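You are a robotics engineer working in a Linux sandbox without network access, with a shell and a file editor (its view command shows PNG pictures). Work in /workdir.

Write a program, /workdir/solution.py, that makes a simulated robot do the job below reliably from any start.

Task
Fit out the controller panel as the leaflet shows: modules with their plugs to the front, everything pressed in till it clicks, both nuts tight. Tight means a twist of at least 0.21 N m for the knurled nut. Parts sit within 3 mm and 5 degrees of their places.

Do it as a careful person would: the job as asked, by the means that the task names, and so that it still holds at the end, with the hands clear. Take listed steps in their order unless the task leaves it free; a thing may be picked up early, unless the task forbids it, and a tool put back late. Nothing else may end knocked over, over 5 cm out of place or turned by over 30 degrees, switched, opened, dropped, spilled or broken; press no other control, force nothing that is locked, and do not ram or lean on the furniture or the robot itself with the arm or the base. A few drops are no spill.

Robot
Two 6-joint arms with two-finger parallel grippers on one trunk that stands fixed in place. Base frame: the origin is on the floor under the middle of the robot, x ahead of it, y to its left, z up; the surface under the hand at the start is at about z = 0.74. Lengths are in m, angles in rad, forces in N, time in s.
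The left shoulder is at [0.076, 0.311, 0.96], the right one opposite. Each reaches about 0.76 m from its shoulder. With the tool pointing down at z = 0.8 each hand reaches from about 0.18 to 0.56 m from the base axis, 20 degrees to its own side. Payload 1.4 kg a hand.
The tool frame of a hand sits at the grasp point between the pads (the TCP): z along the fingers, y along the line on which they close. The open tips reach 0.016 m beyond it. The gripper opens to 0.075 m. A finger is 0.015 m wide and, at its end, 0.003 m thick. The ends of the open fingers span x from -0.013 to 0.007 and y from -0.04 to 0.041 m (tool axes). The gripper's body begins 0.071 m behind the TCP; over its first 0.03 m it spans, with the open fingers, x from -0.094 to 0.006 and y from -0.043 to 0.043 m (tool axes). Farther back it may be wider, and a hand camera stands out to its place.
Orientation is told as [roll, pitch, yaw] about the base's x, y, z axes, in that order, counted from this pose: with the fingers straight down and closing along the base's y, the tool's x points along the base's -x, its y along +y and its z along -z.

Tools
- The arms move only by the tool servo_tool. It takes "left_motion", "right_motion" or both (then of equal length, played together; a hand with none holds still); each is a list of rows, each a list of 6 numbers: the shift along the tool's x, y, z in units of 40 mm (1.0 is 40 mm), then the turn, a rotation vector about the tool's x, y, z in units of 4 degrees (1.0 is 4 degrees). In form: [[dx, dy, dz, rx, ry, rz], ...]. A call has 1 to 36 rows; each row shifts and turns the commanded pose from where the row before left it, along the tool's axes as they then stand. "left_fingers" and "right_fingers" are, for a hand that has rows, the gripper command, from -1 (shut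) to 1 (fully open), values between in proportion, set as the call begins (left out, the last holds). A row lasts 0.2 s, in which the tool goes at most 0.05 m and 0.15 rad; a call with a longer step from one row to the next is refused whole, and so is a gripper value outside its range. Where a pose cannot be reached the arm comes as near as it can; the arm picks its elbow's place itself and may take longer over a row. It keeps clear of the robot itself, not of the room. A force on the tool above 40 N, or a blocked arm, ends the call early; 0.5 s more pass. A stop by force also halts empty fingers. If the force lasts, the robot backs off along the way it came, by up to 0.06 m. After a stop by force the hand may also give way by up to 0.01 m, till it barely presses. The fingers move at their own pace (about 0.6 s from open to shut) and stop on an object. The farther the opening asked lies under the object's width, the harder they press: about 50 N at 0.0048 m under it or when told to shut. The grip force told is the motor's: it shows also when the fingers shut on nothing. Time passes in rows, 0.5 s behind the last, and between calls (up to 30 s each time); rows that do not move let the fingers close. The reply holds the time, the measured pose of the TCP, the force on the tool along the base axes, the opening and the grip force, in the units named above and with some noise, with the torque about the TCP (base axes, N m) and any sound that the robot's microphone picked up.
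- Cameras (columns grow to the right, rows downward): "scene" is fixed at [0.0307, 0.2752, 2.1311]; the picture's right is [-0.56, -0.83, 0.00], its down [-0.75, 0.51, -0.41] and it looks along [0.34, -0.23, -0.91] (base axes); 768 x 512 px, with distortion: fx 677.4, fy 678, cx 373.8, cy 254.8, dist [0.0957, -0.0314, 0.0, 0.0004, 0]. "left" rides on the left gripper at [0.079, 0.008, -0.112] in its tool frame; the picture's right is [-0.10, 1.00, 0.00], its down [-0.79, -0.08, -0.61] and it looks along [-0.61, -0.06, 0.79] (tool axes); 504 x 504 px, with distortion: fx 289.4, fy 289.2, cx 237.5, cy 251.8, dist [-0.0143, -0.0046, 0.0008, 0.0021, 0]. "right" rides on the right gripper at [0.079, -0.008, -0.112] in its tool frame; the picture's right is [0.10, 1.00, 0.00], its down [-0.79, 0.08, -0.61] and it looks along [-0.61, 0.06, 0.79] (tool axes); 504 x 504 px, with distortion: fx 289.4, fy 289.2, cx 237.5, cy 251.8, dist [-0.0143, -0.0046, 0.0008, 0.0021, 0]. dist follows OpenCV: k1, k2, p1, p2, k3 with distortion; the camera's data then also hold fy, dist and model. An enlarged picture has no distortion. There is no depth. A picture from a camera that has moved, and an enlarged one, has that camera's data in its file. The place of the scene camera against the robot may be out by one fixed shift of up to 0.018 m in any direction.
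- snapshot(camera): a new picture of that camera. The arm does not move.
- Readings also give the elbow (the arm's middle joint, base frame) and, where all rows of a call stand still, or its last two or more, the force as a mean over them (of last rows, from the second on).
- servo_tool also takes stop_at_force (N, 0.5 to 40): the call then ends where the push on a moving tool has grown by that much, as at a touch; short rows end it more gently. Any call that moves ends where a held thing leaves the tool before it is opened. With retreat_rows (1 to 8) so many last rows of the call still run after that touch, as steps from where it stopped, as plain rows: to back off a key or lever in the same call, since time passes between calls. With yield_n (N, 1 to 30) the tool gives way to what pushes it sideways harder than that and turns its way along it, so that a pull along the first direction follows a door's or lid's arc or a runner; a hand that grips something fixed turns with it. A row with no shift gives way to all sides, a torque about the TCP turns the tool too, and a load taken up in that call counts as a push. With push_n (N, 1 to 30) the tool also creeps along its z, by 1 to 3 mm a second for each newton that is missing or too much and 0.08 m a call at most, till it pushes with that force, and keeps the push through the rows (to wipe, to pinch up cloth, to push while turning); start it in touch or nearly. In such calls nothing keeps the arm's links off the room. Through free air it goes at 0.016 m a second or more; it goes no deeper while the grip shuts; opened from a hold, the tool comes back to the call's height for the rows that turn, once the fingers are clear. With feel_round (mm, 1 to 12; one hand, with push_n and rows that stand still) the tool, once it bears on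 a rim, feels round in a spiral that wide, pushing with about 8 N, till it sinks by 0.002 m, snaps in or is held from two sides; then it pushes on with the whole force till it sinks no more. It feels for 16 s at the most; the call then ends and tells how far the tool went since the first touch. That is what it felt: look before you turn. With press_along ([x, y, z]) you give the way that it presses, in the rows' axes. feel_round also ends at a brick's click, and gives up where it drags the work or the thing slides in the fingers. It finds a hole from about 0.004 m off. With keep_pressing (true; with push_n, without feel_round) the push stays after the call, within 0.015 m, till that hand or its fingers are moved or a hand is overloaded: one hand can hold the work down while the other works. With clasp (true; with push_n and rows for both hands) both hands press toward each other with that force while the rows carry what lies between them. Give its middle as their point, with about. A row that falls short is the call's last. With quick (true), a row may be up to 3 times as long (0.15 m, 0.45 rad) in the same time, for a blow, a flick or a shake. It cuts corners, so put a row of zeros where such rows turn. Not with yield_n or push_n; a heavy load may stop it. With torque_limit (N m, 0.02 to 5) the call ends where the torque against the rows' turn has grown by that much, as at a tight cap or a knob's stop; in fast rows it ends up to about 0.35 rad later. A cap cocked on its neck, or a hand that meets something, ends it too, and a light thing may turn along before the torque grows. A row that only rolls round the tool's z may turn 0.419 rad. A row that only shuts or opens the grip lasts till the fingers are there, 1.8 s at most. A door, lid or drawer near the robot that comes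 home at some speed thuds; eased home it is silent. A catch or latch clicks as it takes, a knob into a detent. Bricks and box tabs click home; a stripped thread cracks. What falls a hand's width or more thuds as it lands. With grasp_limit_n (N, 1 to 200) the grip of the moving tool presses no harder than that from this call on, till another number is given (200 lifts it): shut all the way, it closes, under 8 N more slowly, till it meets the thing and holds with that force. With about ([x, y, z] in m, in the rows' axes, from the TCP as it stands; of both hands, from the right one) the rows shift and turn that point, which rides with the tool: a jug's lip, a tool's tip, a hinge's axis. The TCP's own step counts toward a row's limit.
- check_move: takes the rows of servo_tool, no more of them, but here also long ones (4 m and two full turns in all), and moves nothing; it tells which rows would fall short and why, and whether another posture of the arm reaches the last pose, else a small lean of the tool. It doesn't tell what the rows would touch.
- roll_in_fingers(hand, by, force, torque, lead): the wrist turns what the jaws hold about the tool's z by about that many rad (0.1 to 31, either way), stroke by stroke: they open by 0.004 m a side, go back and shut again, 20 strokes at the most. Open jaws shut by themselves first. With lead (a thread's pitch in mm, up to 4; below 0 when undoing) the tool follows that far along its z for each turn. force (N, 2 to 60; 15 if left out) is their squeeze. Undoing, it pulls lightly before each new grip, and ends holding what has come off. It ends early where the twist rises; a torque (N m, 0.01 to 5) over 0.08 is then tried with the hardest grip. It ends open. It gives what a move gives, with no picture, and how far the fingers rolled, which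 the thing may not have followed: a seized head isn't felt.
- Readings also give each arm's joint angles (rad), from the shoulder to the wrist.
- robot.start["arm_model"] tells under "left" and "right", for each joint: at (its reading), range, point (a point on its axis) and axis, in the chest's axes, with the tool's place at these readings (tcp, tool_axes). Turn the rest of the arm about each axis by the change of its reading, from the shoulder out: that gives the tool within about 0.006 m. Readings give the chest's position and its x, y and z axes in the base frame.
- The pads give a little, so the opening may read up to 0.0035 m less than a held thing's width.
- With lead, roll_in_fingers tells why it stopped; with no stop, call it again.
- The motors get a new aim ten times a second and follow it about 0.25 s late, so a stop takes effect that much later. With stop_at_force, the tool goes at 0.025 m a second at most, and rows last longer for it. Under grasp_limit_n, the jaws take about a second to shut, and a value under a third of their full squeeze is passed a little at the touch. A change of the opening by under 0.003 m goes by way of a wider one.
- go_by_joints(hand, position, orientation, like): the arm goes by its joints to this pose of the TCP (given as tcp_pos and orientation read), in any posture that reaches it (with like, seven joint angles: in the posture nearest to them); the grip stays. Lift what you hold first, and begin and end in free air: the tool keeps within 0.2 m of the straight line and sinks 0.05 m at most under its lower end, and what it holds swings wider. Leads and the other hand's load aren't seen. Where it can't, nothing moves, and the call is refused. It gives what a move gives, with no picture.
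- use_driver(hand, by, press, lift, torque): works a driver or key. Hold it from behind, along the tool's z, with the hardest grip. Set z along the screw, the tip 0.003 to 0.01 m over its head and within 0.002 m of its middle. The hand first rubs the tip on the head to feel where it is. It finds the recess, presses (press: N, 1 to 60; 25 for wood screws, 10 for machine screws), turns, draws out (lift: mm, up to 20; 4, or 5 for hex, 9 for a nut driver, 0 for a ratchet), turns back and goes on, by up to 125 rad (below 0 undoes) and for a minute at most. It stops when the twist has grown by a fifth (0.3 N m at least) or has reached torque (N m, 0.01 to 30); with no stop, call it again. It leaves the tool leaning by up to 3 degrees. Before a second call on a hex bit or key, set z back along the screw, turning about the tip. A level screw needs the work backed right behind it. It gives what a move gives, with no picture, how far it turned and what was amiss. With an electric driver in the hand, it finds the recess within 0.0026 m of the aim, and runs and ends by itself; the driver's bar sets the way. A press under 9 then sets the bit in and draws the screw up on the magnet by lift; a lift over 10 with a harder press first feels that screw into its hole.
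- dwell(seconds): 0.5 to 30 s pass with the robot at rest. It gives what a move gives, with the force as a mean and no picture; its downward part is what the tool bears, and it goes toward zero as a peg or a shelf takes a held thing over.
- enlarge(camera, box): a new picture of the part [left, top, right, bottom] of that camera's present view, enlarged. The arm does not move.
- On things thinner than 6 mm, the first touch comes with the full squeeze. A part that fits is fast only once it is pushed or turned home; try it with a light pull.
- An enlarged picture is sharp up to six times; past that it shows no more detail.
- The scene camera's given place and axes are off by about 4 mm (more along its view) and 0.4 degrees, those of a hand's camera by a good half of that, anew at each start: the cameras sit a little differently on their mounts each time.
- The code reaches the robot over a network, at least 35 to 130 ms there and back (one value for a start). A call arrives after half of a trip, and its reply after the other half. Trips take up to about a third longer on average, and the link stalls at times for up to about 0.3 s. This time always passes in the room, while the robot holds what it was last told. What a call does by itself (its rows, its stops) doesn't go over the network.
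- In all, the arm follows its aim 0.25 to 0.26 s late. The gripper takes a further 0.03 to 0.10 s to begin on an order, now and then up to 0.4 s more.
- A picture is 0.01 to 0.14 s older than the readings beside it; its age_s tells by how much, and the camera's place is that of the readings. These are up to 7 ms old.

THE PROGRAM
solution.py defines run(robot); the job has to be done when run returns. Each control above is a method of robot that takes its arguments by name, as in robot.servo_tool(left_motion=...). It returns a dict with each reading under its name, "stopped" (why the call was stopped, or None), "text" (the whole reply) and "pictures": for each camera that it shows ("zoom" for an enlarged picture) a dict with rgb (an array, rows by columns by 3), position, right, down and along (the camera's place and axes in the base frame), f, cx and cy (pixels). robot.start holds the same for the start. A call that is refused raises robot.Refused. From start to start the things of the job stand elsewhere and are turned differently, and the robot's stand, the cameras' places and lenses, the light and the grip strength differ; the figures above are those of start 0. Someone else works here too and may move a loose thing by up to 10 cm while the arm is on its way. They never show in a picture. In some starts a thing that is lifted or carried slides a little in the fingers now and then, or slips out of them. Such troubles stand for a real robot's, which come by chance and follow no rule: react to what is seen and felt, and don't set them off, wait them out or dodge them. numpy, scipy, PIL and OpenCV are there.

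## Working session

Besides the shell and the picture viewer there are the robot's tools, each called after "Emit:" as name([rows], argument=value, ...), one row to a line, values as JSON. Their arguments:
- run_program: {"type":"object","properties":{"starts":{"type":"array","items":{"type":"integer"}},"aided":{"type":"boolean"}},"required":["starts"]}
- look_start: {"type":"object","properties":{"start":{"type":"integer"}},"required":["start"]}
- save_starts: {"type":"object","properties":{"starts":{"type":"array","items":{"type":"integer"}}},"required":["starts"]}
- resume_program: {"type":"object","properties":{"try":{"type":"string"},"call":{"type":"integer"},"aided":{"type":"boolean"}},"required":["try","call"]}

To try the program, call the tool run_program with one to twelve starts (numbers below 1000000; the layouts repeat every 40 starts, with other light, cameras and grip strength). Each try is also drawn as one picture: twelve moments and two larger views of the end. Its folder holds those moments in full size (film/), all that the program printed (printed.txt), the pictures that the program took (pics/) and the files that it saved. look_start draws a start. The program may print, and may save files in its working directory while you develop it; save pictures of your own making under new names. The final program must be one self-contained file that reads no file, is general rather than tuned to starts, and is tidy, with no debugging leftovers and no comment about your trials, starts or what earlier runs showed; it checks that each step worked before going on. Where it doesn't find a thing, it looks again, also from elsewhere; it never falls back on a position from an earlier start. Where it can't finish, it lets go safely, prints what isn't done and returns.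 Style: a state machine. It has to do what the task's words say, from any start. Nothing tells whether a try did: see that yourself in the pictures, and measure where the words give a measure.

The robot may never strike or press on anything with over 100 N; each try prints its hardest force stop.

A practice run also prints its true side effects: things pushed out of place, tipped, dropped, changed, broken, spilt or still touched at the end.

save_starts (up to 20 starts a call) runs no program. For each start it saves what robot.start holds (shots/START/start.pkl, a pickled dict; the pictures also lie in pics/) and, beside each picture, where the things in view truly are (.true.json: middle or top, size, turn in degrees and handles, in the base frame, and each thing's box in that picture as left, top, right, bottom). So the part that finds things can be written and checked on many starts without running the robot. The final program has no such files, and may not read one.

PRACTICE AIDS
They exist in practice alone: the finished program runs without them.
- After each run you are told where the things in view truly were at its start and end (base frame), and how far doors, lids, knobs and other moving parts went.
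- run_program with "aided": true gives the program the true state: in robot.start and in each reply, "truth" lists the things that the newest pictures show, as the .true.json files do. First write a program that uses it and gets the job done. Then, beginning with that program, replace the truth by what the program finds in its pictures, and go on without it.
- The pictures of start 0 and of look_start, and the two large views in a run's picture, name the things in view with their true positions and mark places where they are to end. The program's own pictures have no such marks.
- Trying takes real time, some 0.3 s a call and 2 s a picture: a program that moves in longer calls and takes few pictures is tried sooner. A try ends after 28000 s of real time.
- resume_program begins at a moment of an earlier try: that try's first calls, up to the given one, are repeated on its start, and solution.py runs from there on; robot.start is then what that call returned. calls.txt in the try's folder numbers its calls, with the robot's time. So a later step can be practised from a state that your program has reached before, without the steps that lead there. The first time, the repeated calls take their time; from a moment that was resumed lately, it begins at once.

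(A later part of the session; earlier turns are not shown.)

```bash
cd /workdir; cat src/g_plan.py
```

```text
# ---------------------------------------------------------------- planning a move

CAMERA_BERTH = 6
AWKWARD = 6.0


class Terrain:
    """The heights of the things on the table, each grown by a few margins."""

    MARGINS = (0, 2, 5, 12)

    def __init__(self, things):
        heights = np.zeros((np.ptp(WORK_AREA, axis=0) / MM).astype(int), np.uint8)
        solids = [apply(thing.pose, solid[2]) for thing in things if thing.pose is not None
                  for solid in thing.shape.solids]
        for points in sorted(solids, key=lambda points: points[:, 2].max()):
            hull = cv2.convexHull(np.round((points[:, :2] - WORK_AREA[0])[:, ::-1] / MM * 8).astype(np.int32))
            cv2.fillConvexPoly(heights, hull, round((points[:, 2].max() - TABLE_Z) / MM), cv2.LINE_8, 3)
        heights = cv2.erode(heights, np.ones((2, 2)))
        discs = [cv2.getStructuringElement(cv2.MORPH_ELLIPSE, (2 * m + 1, 2 * m + 1)) for m in self.MARGINS]
        self.heights = [cv2.dilate(heights, disc) for disc in discs]

    def crowding(self, poses, points):
        """For each pose, into how many of the margins the points reach."""
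        counts = [np.zeros(0, int)]
        last = np.array(self.heights[0].shape) - 1
        for first in range(0, len(poses), 300):
            some = poses[first:first + 300, :3]
            places = np.float32((some[..., :3] @ points.T + some[..., 3:] - np.r_[WORK_AREA[0], TABLE_Z][:, None]) / MM)
            pose, point = np.nonzero(places[:, 2] < self.heights[0].max() + 6)
            x, y, z = places[pose, :, point].T
            cells = (x + 1).astype(int).clip(0, last[0]), (y + 1).astype(int).clip(0, last[1])
            counts.append(sum(np.bincount(pose[(heights[cells] > 0) & (z < heights[cells] + margin / 3 - 0.3)],
                                          minlength=len(some)) > 0
                              for margin, heights in zip(self.MARGINS, self.heights)))
        return np.concatenate(counts)

    def hit_by(self, poses, points):
        return self.crowding(poses, points) == len(self.MARGINS)

    def veiling(self, eyes, points):
        """For each eye, the share of the points that it can't see."""
        rays = points + np.linspace(0.04, 1, 25)[:, None, None] * (eyes[:, None, None] - points)
        x, y, z = np.moveaxis((rays - np.r_[WORK_AREA[0], TABLE_Z]) / MM, -1, 0)
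        last = np.array(self.heights[0].shape) - 1
        tops = self.heights[0][(x + 1).astype(int).clip(0, last[0]), (y + 1).astype(int).clip(0, last[1])]
        return (z < tops - 1.0).any(1).mean(1)


class Grips:
    """Ways to grip a part: the tool's poses in the part's frame before and after the fingers shut."""

    def __init__(self, rows):
        self.rows = rows
        self.entry, self.held = (np.reshape([row[i] for row in rows], (-1, 4, 4)) for i in (0, 1))
        self.span, self.width, self.cost = (np.array([row[i] for row in rows], float) for i in (2, 3, 4))

    def only(self, indices):
        return Grips([self.rows[i] for i in indices])


@functools.lru_cache(maxsize=None)
def grips_of(kind, up, fine=True):
    """The grips on a part that lies with this axis upward; the coarse ones are enough for looking ahead."""
    shape = kind.make(PAINT["grey"])
    on_rim = kind is NUT and not up[2]
    headings = (90, 270) if on_rim else range(0, 360, 90 if kind is not NUT else 15 if fine else 360)
    rows = []
    for heading in np.array(headings) * DEG:
        forward = turned_about(np.array(up), heading, np.roll(up, 1))
        endwise = bool(kind.foot) and abs(np.cross(up, forward)[2]) > 0.5
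        body = shape.corners if endwise else shape.solids[0][2]
        box = frame((body.min(0) + body.max(0)) / 2, np.c_[forward, np.cross(up, forward), up])
        length, width, height = np.ptp(apply(inv(box), body), axis=0) / MM
        depths = [depth for depth in kind.depths if depth < height + 6] or [height - 1]
        if kind is NUT and up[2] < 1:
            depths = (22, 19) if on_rim else (6.5,)
        if width > 65:
            continue
        for lean in [*range(-60, 71, 5), 57.5] if fine else range(-60, 71, 15):
            tool = leaning(0, lean * DEG)
            x, _, z = apply(tool, PAD).T
            for depth in depths if fine else depths[::2]:
                lift = height / 2 - depth - z.min()
                touching = np.abs(z + lift) < (3 if on_rim else height / 2)
                for ahead in np.array([0, -0.15, -0.3, 0.15] if fine and kind is not NUT else [0]) * length:
                    forth = ahead - x[touching].mean()
                    area = (touching & (np.abs(x + forth) < length / 2)).sum() * 1.5 ** 2
                    cost = (max(depths) - depth) / 6 + abs(ahead) / 10 + abs(lean - 20) / 40 + max(0, 140 - area) / 60
                    cost += endwise * (1.5 if kind is FUSE else 0.5)
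                    for skew in np.array(kind.skews if fine else [0]) / (1 + endwise):
                        span = width / np.cos(skew * DEG) + 1.7 * depth * abs(np.tan(skew * DEG))
                        span = min(span, max(width, 62))
                        entry, held = (box @ shift(ahead) @ yawed(angle) @ shift(forth - ahead, 0, lift) @ tool
                                       for angle in (skew * DEG, 0))
                        rows.append((entry, held, round(span), round(width), cost + abs(skew) / 12, (heading, lean)))
    return Grips(rows)


class Move:
    """One hand takes a part with a grip and brings it to a target, which is its seat or a stand on the table."""

    def __init__(self, hand, grip, target, cost):
        self.hand, self.grip, self.target, self.cost = hand, grip, target, cost
        self.entry, self.held, self.span, self.width = grip[:4]

    @property
    def skew(self):
        return np.linalg.norm(gap(self.entry, self.held)[3:])


def strain(hand, poses, openings, terrain, least_slack=0.05):
    """How awkward each tool pose is; endless where it is out of reach or the gripper would hit something."""
    openings = np.broadcast_to(openings, poses.shape[:-2])
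    slack = np.minimum(hand.slack(poses), hand.slack(raised(poses, 40 * MM)) + 0.03)
    cost = np.where(slack > least_slack, 8 * np.maximum(0.25 - slack, 0), np.inf)
    for opening in np.unique(openings[np.isfinite(cost)]):
        these = np.isfinite(cost) & (openings == opening)
        lowest = (poses[these][:, 2, :3] @ gripper_shape(round(opening)).corners.T).min(1) + poses[these][:, 2, 3]
        cost[these] += np.where(lowest < TABLE_Z, np.inf, 0)
        these &= np.isfinite(cost)
        crowding = terrain.crowding(poses[these], gripper_shape(round(opening), berth=CAMERA_BERTH).skin)
        cost[these] += np.array([0, 0.2, 0.8, 2, np.inf])[crowding]
    return cost


def lenient_strain(hand, poses, openings, terrain):
    """The strain, where poses that are only just out of bounds may be taken at a price."""
    return np.minimum(strain(hand, poses, openings, terrain),
                      4 + strain(hand, raised(poses, 3 * MM), openings - 3, terrain, 0.01))


def with_blindness(costs, hand, poses, part, pose, terrain):
    """The costs of tool poses, raised where the hand's camera would have a poor view of the part at a pose."""
    corners = apply(pose, part.shape.solids[0][2])
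    corners = corners[::max(1, len(corners) // 8)]
    these = np.isfinite(costs)
    eyes = (poses[these] @ hand.mount)[:, :3, 3]
    hidden = terrain.veiling(eyes, np.vstack([corners, (corners + corners.mean(0)) / 2]))
    costs[these] += 1.5 * hidden + 6 * hidden ** 4
    return costs


def seats_of(part):
    """The poses in which the hand may leave a part at its place, with what each costs."""
    if part.kind is NUT:
        return np.array([part.goal @ shift(z=NUT.catch) @ yawed(yaw * DEG) for yaw in range(0, 360, 15)]), np.zeros(24)
    seats = [(np.eye(4), 0)]
    if part.kind is MODULE:
        seats += [(shift(z=6) @ frame(R=turn([roll * DEG, 0, 0])), abs(roll) / 3) for roll in (-4.5, 4.5, 6)]
    else:
        seats += [(shift(z=8), 0.3), (shift(z=12), 2)] if part.kind is BAR else [(shift(z=2.5), 1.5)]
        seats += [(seat @ yawed(np.pi), cost) for seat, cost in seats]
    return np.array([part.goal @ seat for seat, _ in seats]), np.array([cost for _, cost in seats])


def seating_cost(hand, part, held, widths, terrain, judge=strain):
    """For each seat and each grip, how awkward it is to leave the part there. A nut's top has to be in view."""
    seats, costs = seats_of(part)
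    poses = seats[:, None] @ held
    unseen = (part.kind is NUT) & (poses[..., 2, 2] > -np.cos(44 * DEG))
    costs = np.where(unseen, np.inf, judge(hand, poses, widths + 2, terrain) + costs[:, None])
    return seats, with_blindness(costs, hand, raised(poses, 5 * MM), part, raised(seats[0], 5 * MM), terrain)


def stands_for(points, turns, terrain):
    """Poses on the free table near the robot for a thing with these points, turned these ways."""
    stands = [frame((x, y, TABLE_Z - (points @ R.T)[:, 2].min()), turn(UP * yaw * DEG) @ R)
              for R in turns for x in (0.36, 0.43) for y in np.linspace(-0.24, 0.24, 5) for yaw in range(0, 360, 30)]
    stands = np.reshape(stands, (-1, 4, 4))
    return stands[terrain.crowding(stands, points[::4]) == 0]


class Planner:
    """Finds the next move that brings a part nearer to its seat, among the other things as they lie."""

    def __init__(self, hands, part, things, failures):
        self.hands, self.part, self.failures = hands, part, failures
        self.terrain = Terrain([thing for thing in things if thing is not part])
        self.known_stands = {}

    def takes(self, hand, grips):
        """What each grip costs on the part as it lies; more where it would turn the part against something,
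        or where one like it has come to nothing."""
        poses = self.part.footing @ grips.entry
        costs = grips.cost + strain(hand, poses, grips.span + 8, self.terrain)
        askew = np.isfinite(costs) & (grips.entry != grips.held).any((1, 2))
        turned = raised(poses[askew] @ np.linalg.inv(grips.held[askew]), 2 * MM)
        costs[askew] += 4 * self.terrain.hit_by(turned, self.part.shape.skin)
        for move in self.failures:
            costs += (move.hand is hand) * ((grips.entry * move.entry)[:, :3, :3].sum((1, 2)) > 1 + 2 * np.cos(0.3))
        return with_blindness(costs, hand, raised(poses, 25 * MM), self.part, self.part.pose, self.terrain)

    def to_seat(self):
        """The best move straight to the seat, if there is one."""
        moves = []
        for hand in self.hands:
            grips = grips_of(self.part.kind, upward_axis(self.part.pose))
            seats, _ = seats_of(self.part)
            grips = grips.only(np.flatnonzero((hand.slack(seats[:, None] @ grips.held) > 0.05).any(0)))
            taking = self.takes(hand, grips)
            grips, taking = grips.only(np.flatnonzero(np.isfinite(taking))), taking[np.isfinite(taking)]
            seats, seating = seating_cost(hand, self.part, grips.held, grips.width, self.terrain)
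            moves.append(self.cheapest(hand, grips, seats, taking + seating))
        return min(filter(None, moves), key=lambda move: move.cost, default=None)

    @staticmethod
    def cheapest(hand, grips, targets, costs):
        if not np.isfinite(costs).any():
            return None
        target, grip = np.unravel_index(costs.argmin(), costs.shape)
        return Move(hand, grips.rows[grip], targets[target], costs.min())

    def stands(self, any_way):
        """The stands, and for each what the way on from there to the seat costs."""
        if any_way in self.known_stands:
            return self.known_stands[any_way]
        turns = [(0, 0, 0)] if self.part.kind is not FUSE else []
        if any_way and self.part.kind.foot:
            turns += [(90, 0, 0), (-90, 0, 0), (0, 90, 0), (0, -90, 0)]
        if any_way and self.part.kind is NUT:
            turns += [(0, pitch, 0) for pitch in (20, -20, -80, -90, -100)]
        stands = stands_for(self.part.shape.skin, [turn(np.array(rotvec) * DEG) for rotvec in turns], self.terrain)
        grips = Grips([row for up in {upward_axis(stand) for stand in stands}
                       for row in grips_of(self.part.kind, up, False).rows])
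        onward = np.full(len(stands), np.inf)
        links = [(grips.cost + strain(hand, stands[:, None] @ grips.held, grips.span + 8, self.terrain),
                  seating_cost(hand, self.part, grips.held, grips.width, self.terrain)[1].min(0))
                 for hand in self.hands]
        for _ in range(3):
            for handling, seating in links:
                rest = np.minimum(seating, 5 + (handling + onward[:, None]).min(0, initial=np.inf))
                onward = np.minimum(onward, (handling + rest).min(1, initial=np.inf))
        self.known_stands[any_way] = stands, onward
        return stands, onward

    def to_stand(self, any_way):
        """The best move to a stand from which the part can go on, if there is one."""
        stands, onward = self.stands(any_way)
        stands, onward = stands[np.isfinite(onward)], onward[np.isfinite(onward)]
        moves = []
        for hand in self.hands:
            grips = grips_of(self.part.kind, upward_axis(self.part.pose))
            taking = self.takes(hand, grips)
            best = {grips.rows[i][5]: i for i in np.argsort(-taking) if np.isfinite(taking[i])}
            grips, taking = grips.only(best.values()), taking[list(best.values())]
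            leaving = strain(hand, stands[:, None] @ grips.held, grips.span + 8, self.terrain)
            moves.append(self.cheapest(hand, grips, stands, 4 + taking + leaving + 0.7 * onward[:, None]))
        return min(filter(None, moves), key=lambda move: move.cost, default=None)

    def move_aside(self):
        return self.to_stand(False) or self.to_stand(True)

    def next_move(self):
        """The move straight to the seat or, where there is none or it has failed too often, one to a stand."""
        move = self.to_seat() if self.part.kind is not MODULE or tilt_of(self.part.pose) < 45 * DEG else None
        if move is None or move.cost > AWKWARD and len(self.failures) > 2:
            return min(filter(None, (move, self.move_aside())), key=lambda move: move.cost, default=None)
        return move

    def hindrance(self, move):
        """What a move that was planned among other things costs among these."""
        leaving = strain(move.hand, (move.target @ move.held)[None], move.width + 2, self.terrain)
        return (self.takes(move.hand, Grips([move.grip])) + leaving)[0]

    @staticmethod
    def present_grip(hand):
        held, width = inv(hand.hold), round(hand.opening + 1)
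        return Grips([(held, held, width, width, 0.0)])

    def load_to_seat(self, hand):
        """The best move to the seat for the part as it lies in the fingers, if there is one."""
        grips = self.present_grip(hand)
        seats, costs = seating_cost(hand, self.part, grips.held, grips.width, self.terrain, lenient_strain)
        return self.cheapest(hand, grips, seats, costs)

    def load_to_stand(self, hand):
        """The best move to a stand for the part as it lies in the fingers, if there is one.
        Should it be asked for again, that spot costs more."""
        grips = self.present_grip(hand)
        for any_way, limit in ((False, np.inf), (True, np.inf), (True, 50)):
            stands, onward = self.stands(any_way)
            leaving = lenient_strain(hand, stands[:, None] @ grips.held, grips.width + 8, self.terrain)
            move = self.cheapest(hand, grips, stands, leaving + np.minimum(onward, limit)[:, None])
            if move is not None:
                onward += 2 * (np.linalg.norm(stands[:, :3, 3] - move.target[:3, 3], axis=1) < 50 * MM)
                return move
        return None

    def load_to_table(self, hand):
        """The best move to a free spot for the part as it hangs, till it or the fingers touch the table."""
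        grips = self.present_grip(hand)
        points = np.vstack([self.part.shape.skin, apply(grips.held[0], gripper_shape(round(grips.width[0] + 8)).corners)])
        spots = stands_for(points, [(hand.pose @ hand.hold)[:3, :3]], self.terrain)
        poses = raised(spots, 1 * MM)[:, None] @ grips.held
        return self.cheapest(hand, grips, spots, lenient_strain(hand, poses, grips.width + 8, self.terrain))


class Drag:
    """A stroke with the shut fingertips that leaves the bar easier to grip.
    Where it lies flat it is pulled nearer by a hole; where it leans or stands on edge it is pushed over."""

    def __init__(self, hands, bar, things, in_vain):
        self.bar, self.origin = bar, bar.pose
        self.hooked = tilt_of(bar.pose) < ASLANT
        terrain = Terrain([thing for thing in things if thing is not bar])
        slides_off = self.hooked and not bar.on_table
        self.obstacles = Terrain([thing for thing in things
                                  if thing is not bar and not (slides_off and thing.name == "rest")])
        options = []
        for hand in hands:
            for spot, way, cost in self.pulls(hand) if self.hooked else self.pushes():
                cost += 2 * sum(np.linalg.norm(apply(tug.origin, tug.spot) - spot) < 25 * MM
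                                and unit(tug.way) @ unit(way) > 0.8 for tug in in_vain)
                outward = spot - hand.chain.points[1]
                tools = np.array([self.tip_down(np.arctan2(outward[1], outward[0]), lean * DEG, roll * DEG)
                                  for lean in np.arange(40, 61, 2.5) for roll in (0, -60, 60)])
                path = np.array([frame(spot + share * way) @ tools for share in np.linspace(0, 1, 6)])
                costs = strain(hand, path, 0, terrain).max(0) + np.abs(tools[:, 2, 1]) + 10 * np.linalg.norm(outward)
                options.append((cost + costs.min(), hand, apply(inv(bar.pose), spot), way, tools[costs.argmin()]))
        self.cost, self.hand, self.spot, self.way, self.tool = min(options, key=lambda option: option[0])

    def crowding(self, poses):
        return np.array([0, 0.1, 0.3, 0.6, 2.5])[self.obstacles.crowding(poses, self.bar.shape.skin)].max()

    def pulls(self, hand):
        """Where to hook the bar and the way to pull it, with what that costs."""
        for side, veer, length in itertools.product((-1, 1), range(-45, 46, 15), (50, 75, 100)):
            hole = np.array([side * BAR_HOLE, 0, BAR.height - 3]) * MM
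            spot = apply(self.bar.pose, hole)
            inward = unit((hand.chain.points[1] - spot) * (1, 1, 0))
            way = turned_about(UP, veer * DEG, inward) * length * MM
            trail = self.trail(hole, way)
            free = np.cumprod(~self.obstacles.hit_by(trail, self.bar.shape.skin)).mean()
            yield spot - 2 * MM * unit(way), way, self.crowding(trail) - 40 * free * way @ inward

    def pushes(self):
        """Where to begin a push on the bar's upper edge and the way to push, with what that costs."""
        bar = self.bar
        along, top = bar.pose[:3, 0], apply(bar.pose, bar.shape.corners)[:, 2].max()
        for side, station in itertools.product((-1, 1), range(-60, 61, 20)):
            across = side * unit(np.cross(UP, along))
            if across @ bar.pose[:3, 2] * bar.pose[2, 2] > -0.15:
                width = np.ptp(apply(bar.pose, bar.shape.corners) @ across)
                spot = bar.middle + station * MM * along - across * (width / 2 + 10 * MM)
                fallen = frame((*(bar.middle + 15 * MM * across)[:2], TABLE_Z)) @ yawed(yaw_of(bar.pose))
                yield np.r_[spot[:2], top - 6.5 * MM], 26 * MM * across, abs(station) / 40 + self.crowding(fallen[None])

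    @staticmethod
    def tip_down(heading, lean, roll):
        """The tool's pose about the lowest corner of its shut fingertips."""
        tool = leaning(heading, lean) @ yawed(roll)
        return shift(*-apply(tool, FINGER_TIP + (0, 2.9 * np.sign(-tool[2, 1].round(3)), 0))) @ tool

    def trail(self, hole, way):
        """The bar's poses as it trails behind the hole."""
        poses = [self.bar.footing]
        for _ in range(5):
            spot, tail = apply(poses[-1], [hole, hole * (-0.55, 0, 1)])
            swing = angle_about(UP, spot - tail, spot + way / 5 - tail)
            poses.append(nudged(poses[-1], np.r_[way / 5, UP * swing], spot))
        return np.array(poses[1:])

    def start(self, height):
        return frame(apply(self.bar.pose, self.spot) + height * MM * UP) @ self.tool

    def run(self):
        hand, spot = self.hand, apply(self.bar.pose, self.spot)
        shares = np.r_[0, 0, np.linspace(0, 1, 16), 1, 1, 1]
        postures = hand.solve(np.array([frame(share * self.way) @ self.start(0) for share in shares]))
        down = np.minimum(np.minimum(3 + 3 * np.arange(21), 8), 2 + 2 * np.arange(21)[::-1]) * self.hooked
        forces = np.outer(down, -UP) + np.outer(down * (0 < shares) / 2, unit(self.way))
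        with contextlib.suppress(Blocked):
            hand.send(hand.aims_for(postures) + [hand.bend(q, force, spot + share * self.way)
                                                 for q, force, share in zip(postures, forces, shares)])
        hand.relax()
        self.bar.pose = frame(self.way / 2) @ self.bar.pose
```

```bash
cd /workdir; sed -n 1,380p src/h_job.py
```

```text
# ---------------------------------------------------------------- the job

CLICK_FORCES = (16, 20, 24)
TOP_GRIP = 6.5
TIGHT, TWIST_DOUBT = 0.21, 0.2
PATIENCE = {"survey": 4, "survey_by_hand": 4, "find": 10, "land": 120, "adjust": 120, "push": 80, "screw": 80}


class Job:
    """The state machine. Each state is a method that does one step, checks it and gives the next state."""

    def __init__(self, robot):
        self.robot = robot
        self.panel = Thing("panel", panel_shape())
        self.parts = parts_list(self.panel)
        self.waiting = list(self.parts)
        self.done = []
        self.fixtures = [Thing("plug rack", rack_shape(192, 9)), Thing("fuse rack", rack_shape(114, 14)),
                         Thing("rest", rest_shape())]
        self.things = [self.panel] + self.fixtures + self.waiting
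        self.hands = [Hand(robot, side, self.things) for side in HANDS]
        self.scene_fix = np.eye(4)
        self.midway = {MODULE: 1.68, PLUG: 1.68}
        self.ghosts = []
        self.hunches = {}
        self.failures = []
        self.tugs = []
        self.tries = collections.Counter()
        self.part = self.hand = self.planner = self.move = self.origin = None
        self.descent = self.miss = self.tug = self.strokes = self.heights = None
        self.inspected = False
        self.misses = 0

    def run(self):
        state = self.survey
        while state is not None:
            self.tries[state.__name__] += 1
            if self.tries[state.__name__] > PATIENCE.get(state.__name__, 24):
                state = self.finish
            try:
                state = state()
            except (Trouble, self.robot.Refused) as trouble:
                print(f"{state.__name__}: {trouble}")
                state = None if state == self.finish else self.recover

    # ------------------------------------------------------------ looking

    def scene_view(self):
        """The scene camera's view of the work area, sharpened by enlarged pictures, with both arms out of the way."""
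        for hand in self.hands:
            hand.park()
        whole = Picture(self.robot.snapshot(camera="scene")["pictures"]["scene"])
        pixels = whole.project([(x, y, TABLE_Z + 0.02) for x in (0.31, 0.83) for y in (-0.48, 0.48)])
        low, high = pixels.min(0).clip(0, whole.size), pixels.max(0).clip(0, whole.size)
        size = whole.size * whole.focal[0] * 0.75 * MM / np.linalg.norm(whole.eye - (0.57, 0, TABLE_Z))
        counts = np.ceil((high - low) / (0.9 * size)).astype(int)
        pictures = [whole]
        for corner in itertools.product(*map(np.linspace, low, high - size, counts)):
            reply = self.robot.enlarge(camera="scene", box=[int(v) for v in np.r_[corner, corner + size]])
            pictures.append(Picture(reply["pictures"]["zoom"]))
        for picture in pictures:
            picture.pose = self.scene_fix @ picture.pose
        return Overview(pictures, doubt_of((3, 3, 0.3), (0.3, 0.3, 2)))

    def hand_view(self, hand, point):
        """A hand camera's view down on a point of the table, set right by what it shows of the panel; and its picture."""
        self.use(hand)
        picture = hand.look_at(np.asarray(point))
        if self.panel.pose is not None:
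            hand.sight(self.panel, picture)
        picture.pose = hand.pose @ hand.mount
        gripper = gripper_shape(round(hand.opening), False), hand.pose
        return Overview([picture] + hand.sharp_pictures(), doubt_of((4, 4, 0.7), (0.5, 0.5, 2)), gripper), picture

    def all_views(self):
        """Views of the table from both hands, from near to far, and from the scene camera."""
        aside = turned_about(UP, 2.4 * self.tries["find"], np.array([0.02, 0, 0]))[:2] * (self.tries["find"] > 1)
        return [self.hand_view(hand, (x, y * hand.way) + aside)[0] for hand in self.hands[::-1]
                for x, y in ((0.42, 0.25), (0.57, 0.3), (0.7, 0.3))] + [self.scene_view()]

    def search_for(self, things, views, ghosts=()):
        """Searches the views for the things and notes those that they show. The larger ones come first, and a part
        that fits only poorly waits till the others have taken their places."""
        order = ["module", "rack", "bar", "relay", "fuse", "plug", "nut", "rest"]
        old = {thing: thing.pose for thing in things}
        for thing in things:
            thing.pose = None
        queue = sorted(things, key=lambda thing: order.index(thing.name.split()[-1]))
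        for number, thing in enumerate(queue):
            known = [other for other in self.things if other.pose is not None] + list(ghosts)
            lost = bool(self.tries["find"] or self.misses > 1) and thing.name == self.part.name
            fit, view = search_views(views, thing.from_afar if thing.loose else thing, known, lost)
            least = FOUND - 0.04 * min(self.tries["find"], 3) * (old[thing] is None) if thing.loose else 0.35
            if thing.loose and 0.35 < fit.score < SURE and number < len(things) - 1:
                queue.append(thing)
            elif fit.score > least:
                thing.lies(fit.pose, fit.doubt + view.doubt)
                thing.lightness = view.lightness(thing.shape, fit.pose)
            elif fit.score > 0.35:
                self.hunches[thing] = fit.pose[:2, 3]
        for kind in self.midway:
            self.tell_grey_from_white(kind)
        for thing, pose in old.items():
            if thing.pose is None and pose is not None and not any(
                    other.pose is not None and other.loose and np.linalg.norm(other.pose[:3, 3] - pose[:3, 3]) < 15 * MM
                    for other in self.things):
                thing.pose = pose

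    def tell_grey_from_white(self, kind):
        """Of a grey and a white part, the lighter is the white one; one alone is judged by what lies midway."""
        pair = [part for part in self.waiting if part.kind is kind and part.colour in ("grey", "white")]
        if len(pair) == 2:
            grey, white = (self.midway[kind] if part.pose is None else part.lightness for part in pair)
            if grey > white:
                self.swap(*pair)
            if all(part.pose is not None for part in pair) and abs(np.log(grey / white)) > 0.15:
                self.midway[kind] = np.sqrt(grey * white)

    def search_by_hand(self, hand, point):
        """Searches around a point of the table for what is missing; gives the picture."""
        view, picture = self.hand_view(hand, point)
        self.search_for([thing for thing in self.things if thing.pose is None], [view])
        return picture

    def use(self, hand):
        self.hand = hand
        for other in self.hands:
            if other is not hand:
                other.park()

    def survey(self):
        """Finds the panel, and by it how the scene camera truly stands."""
        self.scene_fix = np.eye(4)
        view = self.scene_view()
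        fit = search(view, self.panel, [])
        if fit.score < 0.45:
            return self.survey_by_hand
        fit = view.fit(self.panel, fit.pose, doubt_of((10, 10, 12), (0.5, 0.5, 1)), (), (7, 4, 3, 3))
        self.note_panel(fit.pose)
        self.scene_fix = self.panel.pose @ inv(fit.pose)
        return self.calibrate

    def survey_by_hand(self):
        """Looks for the panel with the hands' cameras, where the scene camera doesn't show it."""
        self.scene_fix = np.eye(4)
        self.panel.pose = None
        for y, hand in itertools.product((0.05, 0.25), self.hands):
            view, picture = self.hand_view(hand, (0.55, y * hand.way))
            fit = search(view, self.panel, [])
            if fit.pose is not None:
                fit = hand.find(self.panel, picture, fit.pose, doubt_of(12, 3), fit.pose[:3, 3])
            if fit.score > PLAIN:
                self.note_panel(nudged(fit.pose, np.r_[0, 0, 0, turn_between(fit.pose[:3, 2], UP)], picture.eye))
                return self.calibrate
        return self.survey

    def note_panel(self, pose):
        """The panel lies level on the table, and all else is measured against it."""
        self.panel.lies(frame((*pose[:2, 3], TABLE_Z)) @ yawed(yaw_of(pose)), doubt_of(0.15, 0.07))

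    def calibrate(self):
        """Lets each hand learn how its camera sits and how far its arm is out, by looking at the panel."""
        for hand in self.hands:
            self.use(hand)
            hand.calibrate()
            seen = 0
            for x, y, z, lean in ((-105, 100, 190, 10), (-25, 30, 140, 35)):
                hand.travel(self.panel.pose @ shift(x, y * hand.way, z) @ leaning(0, lean * DEG), FULL_OPENING, 3)
                seen += hand.sight(self.panel, hand.picture())
            if not seen:
                return self.survey_by_hand
        return self.take_stock

    def take_stock(self):
        """Finds all things on the table; the bar once more, when it is known what it may rest on."""
        views = self.all_views()
        for things in (self.things[1:], [part for part in self.waiting if part.kind is BAR]):
            self.search_for(things, views)
        return self.tour

    def find(self):
        """Looks for all waiting parts anew; every other time, not where that was in vain."""
        self.search_for(list(self.waiting), self.all_views(), self.ghosts if self.tries["find"] % 2 else ())
        return self.tour

    def tour(self):
        """Goes over the table with the hands' cameras while a part is missing; first to where it seemed to show."""
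        for part in self.waiting:
            spot = self.hunches.pop(part, None)
            if part.pose is None and spot is not None:
                self.search_by_hand(self.hands[int(spot[1] < 0)], spot)
        spots = [(0.55, 0.03), (0.64, 0.45), (0.68, 0.15), (0.33, 0.08), (0.4, 0.47)]
        aside = turned_about(UP, 2.4 * self.tries["tour"], np.array([0.03, 0, 0]))[:2]
        for (x, y), hand in itertools.product(spots, self.hands):
            if all(part.pose is not None for part in self.waiting):
                break
            self.search_by_hand(hand, (x, y * hand.way) + aside)
        return self.choose

    def look_around(self):
        """Looks for the part around the spot where it was last known to be, on the table and up on the panel."""
        hand, part = self.hand, self.part
        last, part.pose = part.pose, None
        self.misses += 1
        picture = self.search_by_hand(hand, last[:2, 3])
        if part.pose is None or np.linalg.norm(last[:2, 3] - part.goal[:2, 3]) < 25 * MM:
            fit = hand.find(part, picture, last, doubt_of(5, 5), last[:3, 3])
            if fit.score > PLAIN:
                part.lies(fit.pose, fit.doubt + doubt_of(2, 1))
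        return self.shun(last) if part.pose is None or self.misses % 4 == 0 else self.choose

    def shun(self, pose):
        """Notes that the part wasn't to be had at a pose, so that it is sought elsewhere first."""
        self.ghosts = self.ghosts[-3:] + [Thing("ghost", self.part.shape, True).lies(pose)]
        self.part.pose = None
        return self.find

    # ------------------------------------------------------------ choosing

    def choose(self):
        """Takes up the next part in the leaflet's order; of two like parts, the one that is easier to get."""
        if any(hand.popped for hand in self.hands):
            return self.inspect
        if not self.waiting:
            return self.finish
        if self.waiting[0].kind is BAR and not self.inspected:
            return self.inspect
        self.part = part = self.waiting[0]
        twin = next((other for other in self.waiting[1:] if other.name == part.name and other.pose is not None), None)
        if twin is not None:
            efforts = []
            for _ in range(2):
                efforts.append(self.effort(part))
                self.swap(part, twin)
            if efforts[1] < efforts[0] or part.pose is None:
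                self.swap(part, twin)
        return self.find if part.pose is None else self.way_home() or self.plan

    def effort(self, part):
        if part.pose is not None and np.linalg.norm(part.pose[:2, 3] - part.goal[:2, 3]) < 10 * MM:
            return 0.0
        move = None if part.pose is None else self.plan_for(part).next_move()
        return np.inf if move is None else move.cost

    def way_home(self):
        """The state that brings the part home if it already stands in its place."""
        if self.part.started and self.tries["press"] < 6:
            return self.reach_nut if self.part.kind is NUT else self.press
        return None

    @staticmethod
    def swap(part, twin):
        for note in ("pose", "doubt", "lightness"):
            vars(part)[note], vars(twin)[note] = vars(twin)[note], vars(part)[note]

    def plan_for(self, part, things=None):
        return Planner(self.hands, part, self.things if things is None else things, self.failures)

    def plan(self):
        """Finds a move for the next part. Where that is awkward, the bar is pulled nearer or room is made first."""
        self.part = part = self.waiting[0]
        self.planner = self.plan_for(part)
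        self.move = move = self.planner.next_move()
        in_vain = [tug for tug in self.tugs if np.linalg.norm(gap(tug.origin, part.pose)[:3]) < 12 * MM
                   and abs(tilt_of(tug.origin) - tilt_of(part.pose)) < ASLANT]
        if part.kind is BAR and (move is None or self.hard_to_grip(move) and len(in_vain) < 2 and len(self.tugs) < 8):
            self.tug = Drag(self.hands, part, self.things, in_vain)
            if np.isfinite(self.tug.cost):
                return self.drag
        if move is None or move.cost > AWKWARD and self.tries["set_down"] < 3:
            self.make_room(np.inf if move is None else move.cost)
        return self.shun(part.pose) if self.move is None else self.approach

    def hard_to_grip(self, move):
        """Whether the bar doesn't lie flat, or the fingers would have to turn it far where they have little hold."""
        bar = self.part
        return tilt_of(bar.pose) > ASLANT or move.skew > 20 * DEG and (bar.on_table or len(self.failures) > 2)

    def make_room(self, cost):
        """Where a much easier move is barred by loose parts, plans to take the worst of these out of the way."""
        easy = self.plan_for(self.part, [thing for thing in self.things if not thing.loose]).next_move()
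        if easy is None or easy.cost > cost - 2.5:
            return
        least = self.plan_for(self.part, []).hindrance(easy)
        harms = {other: self.plan_for(self.part, [other]).hindrance(easy) - least
                 for other in self.waiting[1:] if other.pose is not None}
        for other in sorted((other for other in harms if harms[other] > 0.8), key=harms.get, reverse=True):
            planner = self.plan_for(other)
            move = planner.move_aside()
            if move is not None and move.cost < cost + 3:
                self.part, self.planner, self.move = other, planner, move
                return

    def drag(self):
        """Pulls the bar nearer or pushes it over."""
        hand, part, tug = self.tug.hand, self.part, self.tug
        self.use(hand)
        hand.travel(tug.start(32), 0)
        self.origin = part.pose
        for height in (12, 2 * tug.hooked):
            if not hand.sight_closely(part, hand.picture()):
                return self.look_around
            if self.has_moved(10, 8):
                return self.plan
            hand.glide([tug.start(height)], 0.25)
        self.tugs.append(tug)
        tug.run()
        hand.lift(35)
        self.failures.clear()
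        self.misses = 0
        return self.look_around

    # ------------------------------------------------------------ picking up

    def above(self, height):
        """The tool's pose for the planned grip, raised till the fingertips are so many mm over the part."""
        part = self.part
        pose = part.footing @ self.move.entry
        up = UP if part.kind is BAR else part.footing[:3, :3] @ upward_axis(part.footing)
        top = (apply(part.pose, part.shape.corners) @ up).max()
        return frame(up * (top + height * MM - (apply(pose, PAD * MM) @ up).min())) @ pose

    def approach(self):
        """Goes over the part and makes sure that it is still there."""
        hand, part, move = self.move.hand, self.part, self.move
        self.use(hand)
        openings = np.minimum(move.span + np.array([18, 13, 8]), FULL_OPENING)
        costs = strain(hand, np.array([part.footing @ move.entry] * 3), openings, self.planner.terrain)
        self.failures.append(move)
        hand.travel(self.above(25), openings[np.argmin(costs + [0, 0.3, 1])])
        self.origin = part.pose
        if not hand.sight(part, hand.picture()):
            return self.look_around
        self.failures.pop()
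        return self.way_home() or (self.plan if self.has_moved(8, 10) else self.pick)

    def has_moved(self, shifts, turns):
        """Whether the part lies more than so many mm or degrees from where the move was planned for it."""
        moved = gap(self.origin, self.part.pose)
        return np.linalg.norm(moved[:3]) > shifts * MM or np.linalg.norm(moved[3:]) > turns * DEG

    def pick(self):
        """Lowers the fingers around the part, shuts them and lifts it. For a flat one they bear on the table."""
        hand, part, move = self.hand, self.part, self.move
        self.failures.append(move)
        hand.sounds.clear()
        for height in (6, 3):
            hand.glide([self.above(height)], 0.5 if height > 3 else 0.2)
            if not hand.sight_closely(part, hand.close_up(part, part.pose)):
                return self.look_around
            if self.has_moved(15, 20):
                return self.plan
            aside = (inv(self.above(height)) @ hand.pose)[1, 3] / MM
            if abs(aside) < (hand.opening - move.span) / 2 - 2.5:
                break
        entry = part.footing @ move.entry
        hand.glide([entry], 0.2)
        short = gap(entry, hand.pose)[2]
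        if short > 1.5 * MM:
            hand.glide([raised(entry, -0.5 * short)], 0.2)
        if gap(entry, hand.pose)[2] > 5 * MM:
            hand.lift(30)
            self.failures += [move, move]
            return self.find if len(self.failures) > 5 else self.plan
        if part.on_table and apply(entry, PAD * MM)[:, 2].min() < TABLE_Z + 4.5 * MM:
            force = -UP * (8 if part.kind is BAR else 2.5)
            hand.send(hand.aim + np.outer((0.5, 1), hand.bend(hand.q, force, entry[:3, 3])))
        slide = (inv(hand.pose) @ entry)[:3, 3] * (1, 0, 1)
        with contextlib.suppress(Blocked):
            hand.send(hand.aim, 0, still=3)
        if not move.width - 4.5 < hand.opening < move.width + 7:
            hand.relax()
            hand.grip(min(move.span + 12, FULL_OPENING))
            hand.lift(30)
            return self.look_around
        hand.load, hand.hold = part, frame(slide) @ inv(move.held)
        self.origin, part.pose, part.clicked = part.footing, None, False
        hand.lift(45, 0.5)
```

```bash
cd /workdir; sed -n 381,750p src/h_job.py
```

```text
        if hand.reading("finger_force") < 15:
            part.pose = self.origin
            hand.release(12)
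            hand.lift(25)
            return self.look_around
        hand.search_load(hand.close_up(part, hand.pose @ hand.hold), 3)
        self.misses = 0
        return self.carry

    def carry(self):
        """Chooses where to take the part, as it now lies in the fingers."""
        front_seen = self.part.kind is not MODULE or tilt_of(self.origin) < 45 * DEG
        ready = self.part is self.waiting[0] and front_seen and (self.hand.holds_firmly or self.tries["set_down"] > 3)
        self.move = self.planner.load_to_seat(self.hand) if ready else None
        return self.set_down if self.move is None else self.hover

    def set_down(self):
        """Stands the part on the table, to be taken anew."""
        hand, part = self.hand, self.part
        move = self.planner.load_to_stand(hand) or self.planner.load_to_table(hand)
        target = self.origin if move is None else move.target
        hand.travel(raised(target, 25 * MM) @ inv(hand.hold))
        hand.sight_load(hand.close_up(part, hand.pose @ hand.hold), 3, 4)
        hand.glide([raised(target, 14 * MM) @ inv(hand.hold)], 0.3)
        Descent(hand, target @ inv(hand.hold), target[:3, 3]).run(2.0)
        hand.relax()
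        spot = (hand.pose @ hand.hold)[:3, 3]
        part.lies(frame((*spot[:2], target[2, 3]), target[:3, :3]), doubt_of((6, 6, 0.5), (0.7, 0.7, 4)))
        hand.release(8)
        hand.lift(30)
        return self.look_around

    # ------------------------------------------------------------ fitting

    def over_seat(self, height):
        """The part's pose so many mm above where it first touches the panel."""
        part, target = self.part, self.move.target
        return raised(target, part.goal[2, 3] + (part.kind.touch + height) * MM - target[2, 3])

    def hover(self):
        """Brings the part over its seat and measures both."""
        hand, part = self.hand, self.part
        point = self.over_seat(0)[:3, 3]
        steps = np.array([(0, 0, 32), (0, -14, 32), (0, 14, 32), (0, 0, 50), (0, 0, 70)])
        poses = np.array([shift(*self.panel.pose[:3, :3] @ step) @ self.over_seat(0) for step in steps])
        costs = (self.planner.terrain.crowding(poses, part.shape.skin) + [0, 0.3, 0.3, 1.2, 1.8]
                 + lenient_strain(hand, poses @ inv(hand.hold), round(hand.opening), self.planner.terrain))
        hand.travel(poses[costs.argmin()] @ inv(hand.hold))
        picture, hold = hand.picture(), hand.hold
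        seen = hand.search_load(picture, 2)
        if not (hand.sight(self.panel, picture, point) and seen):
            return self.back_off
        if np.linalg.norm(gap(hold, hand.hold)[3:]) > 6 * DEG:
            return self.carry
        hand.glide([self.over_seat(15) @ inv(hand.hold)], 0.3)
        picture = hand.close_up(part, hand.pose @ hand.hold, part.goal)
        hand.sight(self.panel, picture, point)
        hand.sight_load(picture, 1, 1)
        self.descent = Descent(hand, self.over_seat(0) @ inv(hand.hold), point)
        return self.land

    def sunk(self, miss):
        """How many mm the part is in at such a miss; for the bar, at its higher end."""
        return -miss[2] / MM - BAR_HOLE * abs(miss[3]) * (self.part.kind is BAR)

    def land(self):
        """Lands the part lightly on its socket and looks whether it is in, or near enough to be pushed in."""
        kind, descent = self.part.kind, self.descent
        descent.run()
        pose = self.hand.load_in_place()
        if pose is None:
            return self.back_off
        self.miss = gap(self.over_seat(0), pose)
        if np.linalg.norm(self.miss[:2]) > 12 * MM or self.miss[2] > 10 * MM:
            return self.back_off
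        if kind is NUT and self.sunk(self.miss) > 5:
            return self.push
        if kind is NUT:
            # It rests on the stud, so what height it seems to have is an error along the line of sight.
            sight = pose[:3, 3] - (self.hand.pose @ self.hand.mount)[:3, 3]
            self.miss[:2] -= sight[:2] / min(sight[2], -np.linalg.norm(sight[:2])) * np.clip(self.miss[2], -2 * MM, MM)
            return self.adjust
        aside = np.abs(self.miss[:2] - descent.spot).max() / MM + abs(self.miss[5]) * BAR_HOLE * (kind is BAR)
        return self.push if self.sunk(self.miss) > 1.5 or aside < 1.5 + 0.1 * descent.runs else self.adjust

    def adjust(self):
        if self.descent.runs >= (12 if self.part.kind is NUT else 8):
            return self.back_off
        self.descent.take_out(self.miss)
        return self.land

    def back_off(self):
        """Lifts the part off to begin again, every other time with a new grip."""
        self.hand.relax()
        self.hand.lift(25)
        return self.hover if self.tries["back_off"] % 2 else self.set_down

    def push(self):
        """Pushes the part in, harder and with a wiggle if need be. One that came in aslant only goes partway."""
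        hand, kind, descent = self.hand, self.part.kind, self.descent
        aslant = tilt_of(self.move.target) > 1 * DEG
        if kind is BAR:
            forces, depth, enough, least = (6, 7), kind.touch, 14, 9
        elif kind is NUT:
            forces, depth, enough, least = (5, 5), kind.touch - kind.catch, 7.5, 5.5
        elif aslant:
            forces, depth, enough, least = (7, 8), kind.touch - kind.catch, 3, 2.5
        else:
            forces, depth, enough, least = CLICK_FORCES, kind.touch, np.inf, min(3.5, kind.touch - kind.catch - 0.3)
        aside = self.miss[:2] - descent.spot
        sunk, righting = self.sunk(self.miss), np.zeros(2)
        for i, force in enumerate(forces):
            if sunk > 1.5:
                step, steer = np.r_[righting, (2 - depth) * MM], (0, 0)
            else:
                step, steer = np.zeros(3), -2 * aside / max(np.linalg.norm(aside), 1 * MM)
            descent.press(force, step, steer, 1.5 * (i > 0), 0.15 * (i > 0 and kind is BAR))
            if hand.heard("snap"):
                return self.let_go
            pose = hand.load_in_place()
            miss = self.miss if pose is None else gap(self.over_seat(0), pose)
            if np.linalg.norm(miss[:2]) > 8 * MM:
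                return self.back_off
            sunk = sunk if pose is None else self.sunk(miss)
            if kind is MODULE and pose is not None and not aslant:
                righting = np.clip(2 * gap_at(pose, self.over_seat(0), hand.pose[:3, 3])[:2], -6 * MM, 6 * MM)
            if sunk > enough or i > 0 and sunk < least:
                break
        if sunk < least:
            return self.adjust
        return self.regrip if aslant else self.let_go

    def regrip(self):
        """Takes the module that stands aslant in its bay by its very top, where the fingers clear its neighbour."""
        hand, part = self.hand, self.part
        hand.relax()
        part.lies(hand.pose @ hand.hold, doubt_of(2, 2))
        goal = hand.pose
        hand.release(5)
        for look in range(4):
            excess, goal_excess = ((part.kind.height - TOP_GRIP) * MM - apply(inv(part.pose) @ pose, PAD * MM)[:, 2].min()
                                   for pose in (hand.pose, goal))
            if look and abs(excess) < 1.2 * MM:
                break
            hand.glide([frame(part.pose[:3, 2] * goal_excess) @ goal], 0.2)
            picture = hand.close_up(part, part.pose)
            fit = hand.find(part, picture, part.pose, doubt_of(2, 2), hand.pose[:3, 3])
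            part.pose = fit.pose if fit.score > SEEN else part.pose
        hand.send(hand.aim, 0, still=2)
        if abs(hand.opening - self.move.width + 1) > 3:
            hand.grip(self.move.width + 5)
            hand.lift(25)
            return self.check
        hand.load, hand.hold = part, inv(hand.pose) @ part.pose
        picture = hand.close_up(part, part.pose, part.goal)
        hand.sight(self.panel, picture, part.goal[:3, 3])
        hand.sight_load(picture, 2, 2)
        self.move.target = part.goal
        self.miss = gap(self.over_seat(0), hand.pose @ hand.hold)
        self.descent = Descent(hand, self.over_seat(0) @ inv(hand.hold), self.over_seat(0)[:3, 3])
        return self.push

    def let_go(self):
        """Opens the fingers and lifts them off; beside a module's neighbour, no wider than need be."""
        hand, part = self.hand, self.part
        hand.relax()
        part.lies(hand.pose @ hand.hold, doubt_of(2, 2))
        if part.kind is MODULE:
            hand.release(3.5, -part.goal[:3, 1] * MM)
        else:
            hand.release(5)
        hand.lift(32)
        return self.reach_nut if part.kind is NUT else self.check

    def check(self):
        """Looks whether the part sits in its place, and whether it has clicked."""
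        hand, part = self.hand, self.part
        seat = part.nearest_seat(part.pose)
        picture = hand.close_up(part, seat, raised(seat, 10 * MM))
        hand.sight(self.panel, picture, seat[:3, 3])
        clicked = hand.heard("snap")
        part.clicked |= clicked
        shares = (0,) if clicked else (0, 0.5, 1) if part.kind is BAR else (0.8,)
        fit = max((hand.find(part, picture, between(seat, part.pose, share), doubt_of((1, 1, 3), 2), seat[:3, 3])
                   for share in shares), key=lambda fit: fit.score)
        if fit.score < (PLAIN if part.kind is BAR else SEEN):
            return self.fitted if clicked else self.look_around
        part.pose = fit.pose
        off = part.off_seat(fit.pose)
        if not part.started:
            return self.fitted if clicked and off[2] < 4.5 * MM else self.plan
        level = tilt_of(fit.pose) < (1.5 if part.kind is BAR else 3) * DEG or self.tries["press"] >= 3
        if clicked or off[2] < 1.5 * MM and level and (part.clicked or part.kind is BAR):
            return self.fitted
        return self.way_home() or self.plan

    def press(self):
        """Presses a part home that stands in its place. The fingertips stand apart on it, so that it can't rock."""
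        part = self.part
        length, width, _ = np.ptp(part.shape.solids[0][2], axis=0) / MM
        opening = max(width - 11, 0)
        spot = np.array([np.clip(70 * part.pose[2, 0], -length / 5, length / 5), 0, part.kind.height]) * MM
        top = apply(part.pose, spot)
        righting = (apply(part.nearest_seat(part.pose), spot) - top) * (1, 1, 0)
        tools = [leaning(yaw_of(self.panel.pose) + yaw * DEG, lean * DEG)
                 for yaw in range(-30, 31, 15) for lean in range(10, 61, 5)]
        poses = np.array([frame(top) @ shift(*-apply(tool, FINGER_TIP)) @ tool for tool in tools])
        terrain = Terrain([thing for thing in self.things if thing is not part])
        costs = [strain(hand, raised(poses, 2 * MM), opening, terrain) + (hand is not self.hand)
                 + 3 * poses[:, 2, 2] + np.abs(poses[:, 0, 1]) for hand in self.hands]
        if not np.isfinite(costs).any():
            return self.plan
        side, best = np.unravel_index(np.argmin(costs), np.shape(costs))
        hand = self.hands[side]
        self.use(hand)
        hand.travel(raised(poses[best], 16 * MM), opening)
        hand.sight(self.panel, hand.picture(), top)
        descent = Descent(hand, poses[best], top)
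        hand.sounds.clear()
        descent.run()
        for i, force in enumerate((8, 8) if part.kind is BAR else CLICK_FORCES[:2]):
            if not hand.heard("snap"):
                descent.press(force, 0.6 * righting, wiggle=1.5 * i)
        hand.relax()
        hand.glide([raised(hand.pose, 20 * MM)], 0.4, 40)
        return self.check

    # ------------------------------------------------------------ the nuts

    def measure_nut(self):
        """How many mm the nut stands over its seat; None where it isn't seen on its stud."""
        hand, part = self.hand, self.part
        picture = hand.close_up(part, part.pose, part.goal)
        hand.sight(self.panel, picture, part.pose[:3, 3])
        fit = hand.find(part, picture, part.pose, doubt_of((0.7, 0.7, 2.5), 1), part.pose[:3, 3])
        if fit.score < 0.8 * SEEN:
            return None
        part.pose = raised(part.goal, fit.pose[2, 3] - part.goal[2, 3])
        return (part.pose[2, 3] - part.goal[2, 3]) / MM

    def reach_nut(self):
        """Brings the open fingers around the nut on its stud."""
        part = self.part
        part.lies(raised(part.goal, np.clip(part.pose[2, 3] - part.goal[2, 3], 0, NUT.catch * MM)), doubt_of(2, 2))
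        self.strokes = Strokes(self.hands, part, Terrain([thing for thing in self.things if thing is not part]))
        self.use(self.strokes.hand)
        self.hand.travel(self.strokes.start(NUT.catch + 22), Strokes.OPENING)
        height = self.measure_nut()
        if height is None:
            return self.look_around
        self.hand.glide([self.strokes.start(height + 6)], 0.3)
        self.hand.sight(self.panel, self.hand.close_up(part, part.pose), part.pose[:3, 3])
        self.hand.glide([self.strokes.start(height)], 0.2)
        self.heights = [height]
        return self.tighten if height < 1.5 and self.tries["screw"] > 8 else self.screw

    def screw(self):
        """Gives the nut a stroke and watches it sink."""
        heights = self.heights
        self.strokes.line_up(heights[-1])
        self.strokes.turn(heights[-1])
        self.strokes.go_back(heights[-1])
        height = self.measure_nut()
        if height is None:
            self.hand.lift(30)
            return self.reach_nut
        heights.append(height)
        return self.tighten if len(heights) > 2 and heights[-3] - height < 0.4 and height < 1.5 else self.screw

    def tighten(self):
        """Twists the nut tight; screws on where it turns out not to be down yet."""
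        height = self.heights[-1]
        self.strokes.line_up(height)
        twist = self.strokes.tighten()
        if twist < max(Strokes.FIRM - 0.05 * (self.tries["tighten"] - 1), TIGHT + TWIST_DOUBT):
            self.strokes.go_back(height)
            return self.screw
        print(f"A nut stands a twist that reads {twist:.2f} N m.")
        self.hand.grip(Strokes.OPENING)
        self.hand.lift(40)
        return self.fitted

    def fitted(self):
        """Counts the part as one with the panel from now on."""
        self.done.append(self.part)
        self.assemble(self.done)
        self.waiting.remove(self.part)
        self.things.remove(self.part)
        for notes in (self.tries, self.failures, self.ghosts):
            notes.clear()
        return self.choose

    def assemble(self, parts):
        self.panel.shape = functools.reduce(lambda shape, part: shape.joined(part.shape, part.seat), parts,
                                            panel_shape())

    def inspect(self):
        """Looks over the parts that have clicked in, and puts those that have come loose back on the list."""
        self.inspected = not any(part.kind.foot for part in self.waiting)
        plugged = [part.colour for part in self.done if part.kind is PLUG]
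        bare = [part for part in self.done if not (part.kind is MODULE and part.colour in plugged)]
        for row in filter(None, ([part for part in bare if part.kind is kind] for kind in (MODULE, PLUG, RELAY, FUSE))):
            aside = np.mean([part.seat[1, 3] for part in row]) / MM
            hand = self.hands[0 if aside > -10 else 1]
            self.use(hand)
            hand.travel(self.panel.pose @ shift(-90, aside, 135) @ leaning(0, 20 * DEG), FULL_OPENING, 3)
            hand.sight(self.panel, hand.picture())
            for part in row:
                self.assemble([other for other in self.done if other is not part])
                if not self.still_home(part):
                    self.done.remove(part)
                    self.things.append(part)
                    self.waiting = sorted(self.waiting + [part], key=self.parts.index)
                self.assemble(self.done)
        for hand in self.hands:
            hand.popped = False
        return self.choose

    def still_home(self, part):
        """Whether a part is still pressed in; if not, notes where it is."""
        hand, seat = self.hand, part.goal
        picture = hand.close_up(part, seat, raised(seat, 10 * MM))
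        hand.sight(self.panel, picture, seat[:3, 3])
        fit = hand.find(part, picture, raised(seat, 1.5 * MM), doubt_of((0.7, 0.7, 3), 1.5), seat[:3, 3])
        part.lies(fit.pose if fit.score > SEEN else None, doubt_of(2, 2))
        sits_well = part.off_seat(fit.pose)[2] < 2.6 * MM and tilt_of(fit.pose) < 4 * DEG
        return fit.count < 30 or fit.score > 0.3 and (fit.score < SEEN or sits_well)

    # ------------------------------------------------------------ trouble and the end

    def recover(self):
        """After a move was cut short or the load was lost: backs off upward and carries on from there."""
        hand = self.hand
        if hand is None or self.panel.pose is None:
            return self.survey
        if hand.load and hand.heard("snap"):
            return self.let_go
        opening = None if hand.load else min(hand.opening + 8, FULL_OPENING)
        if hand.overstretched:
            hand.fold_back()
        hand.send(hand.q + hand.lag[:, 0], opening, grasp_limit_n=200)
        hand.glide([hand.aloft(raised(hand.pose, 20 * MM))], 0.5)
        if hand.load:
            return self.carry if self.tries["recover"] % 4 else self.set_down
        lying = self.part in self.waiting and self.part.pose is not None and not self.part.started
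        return self.look_around if lying else self.choose

    def finish(self):
        """Tells what isn't done, puts down what a hand still holds and takes both hands away."""
        if self.waiting:
            print("Not done:", ", ".join(part.name for part in self.waiting))
        else:
            print("The panel is fitted out.")
        with contextlib.suppress(Trouble, self.robot.Refused):
            if self.hand is not None and self.hand.load:
                self.set_down()
        for hand, _ in itertools.product(self.hands, range(3)):
            with contextlib.suppress(Trouble, self.robot.Refused):
                if not hand.parked:
                    hand.release(8)
                    hand.park()


def run(robot):
    Job(robot).run()
```

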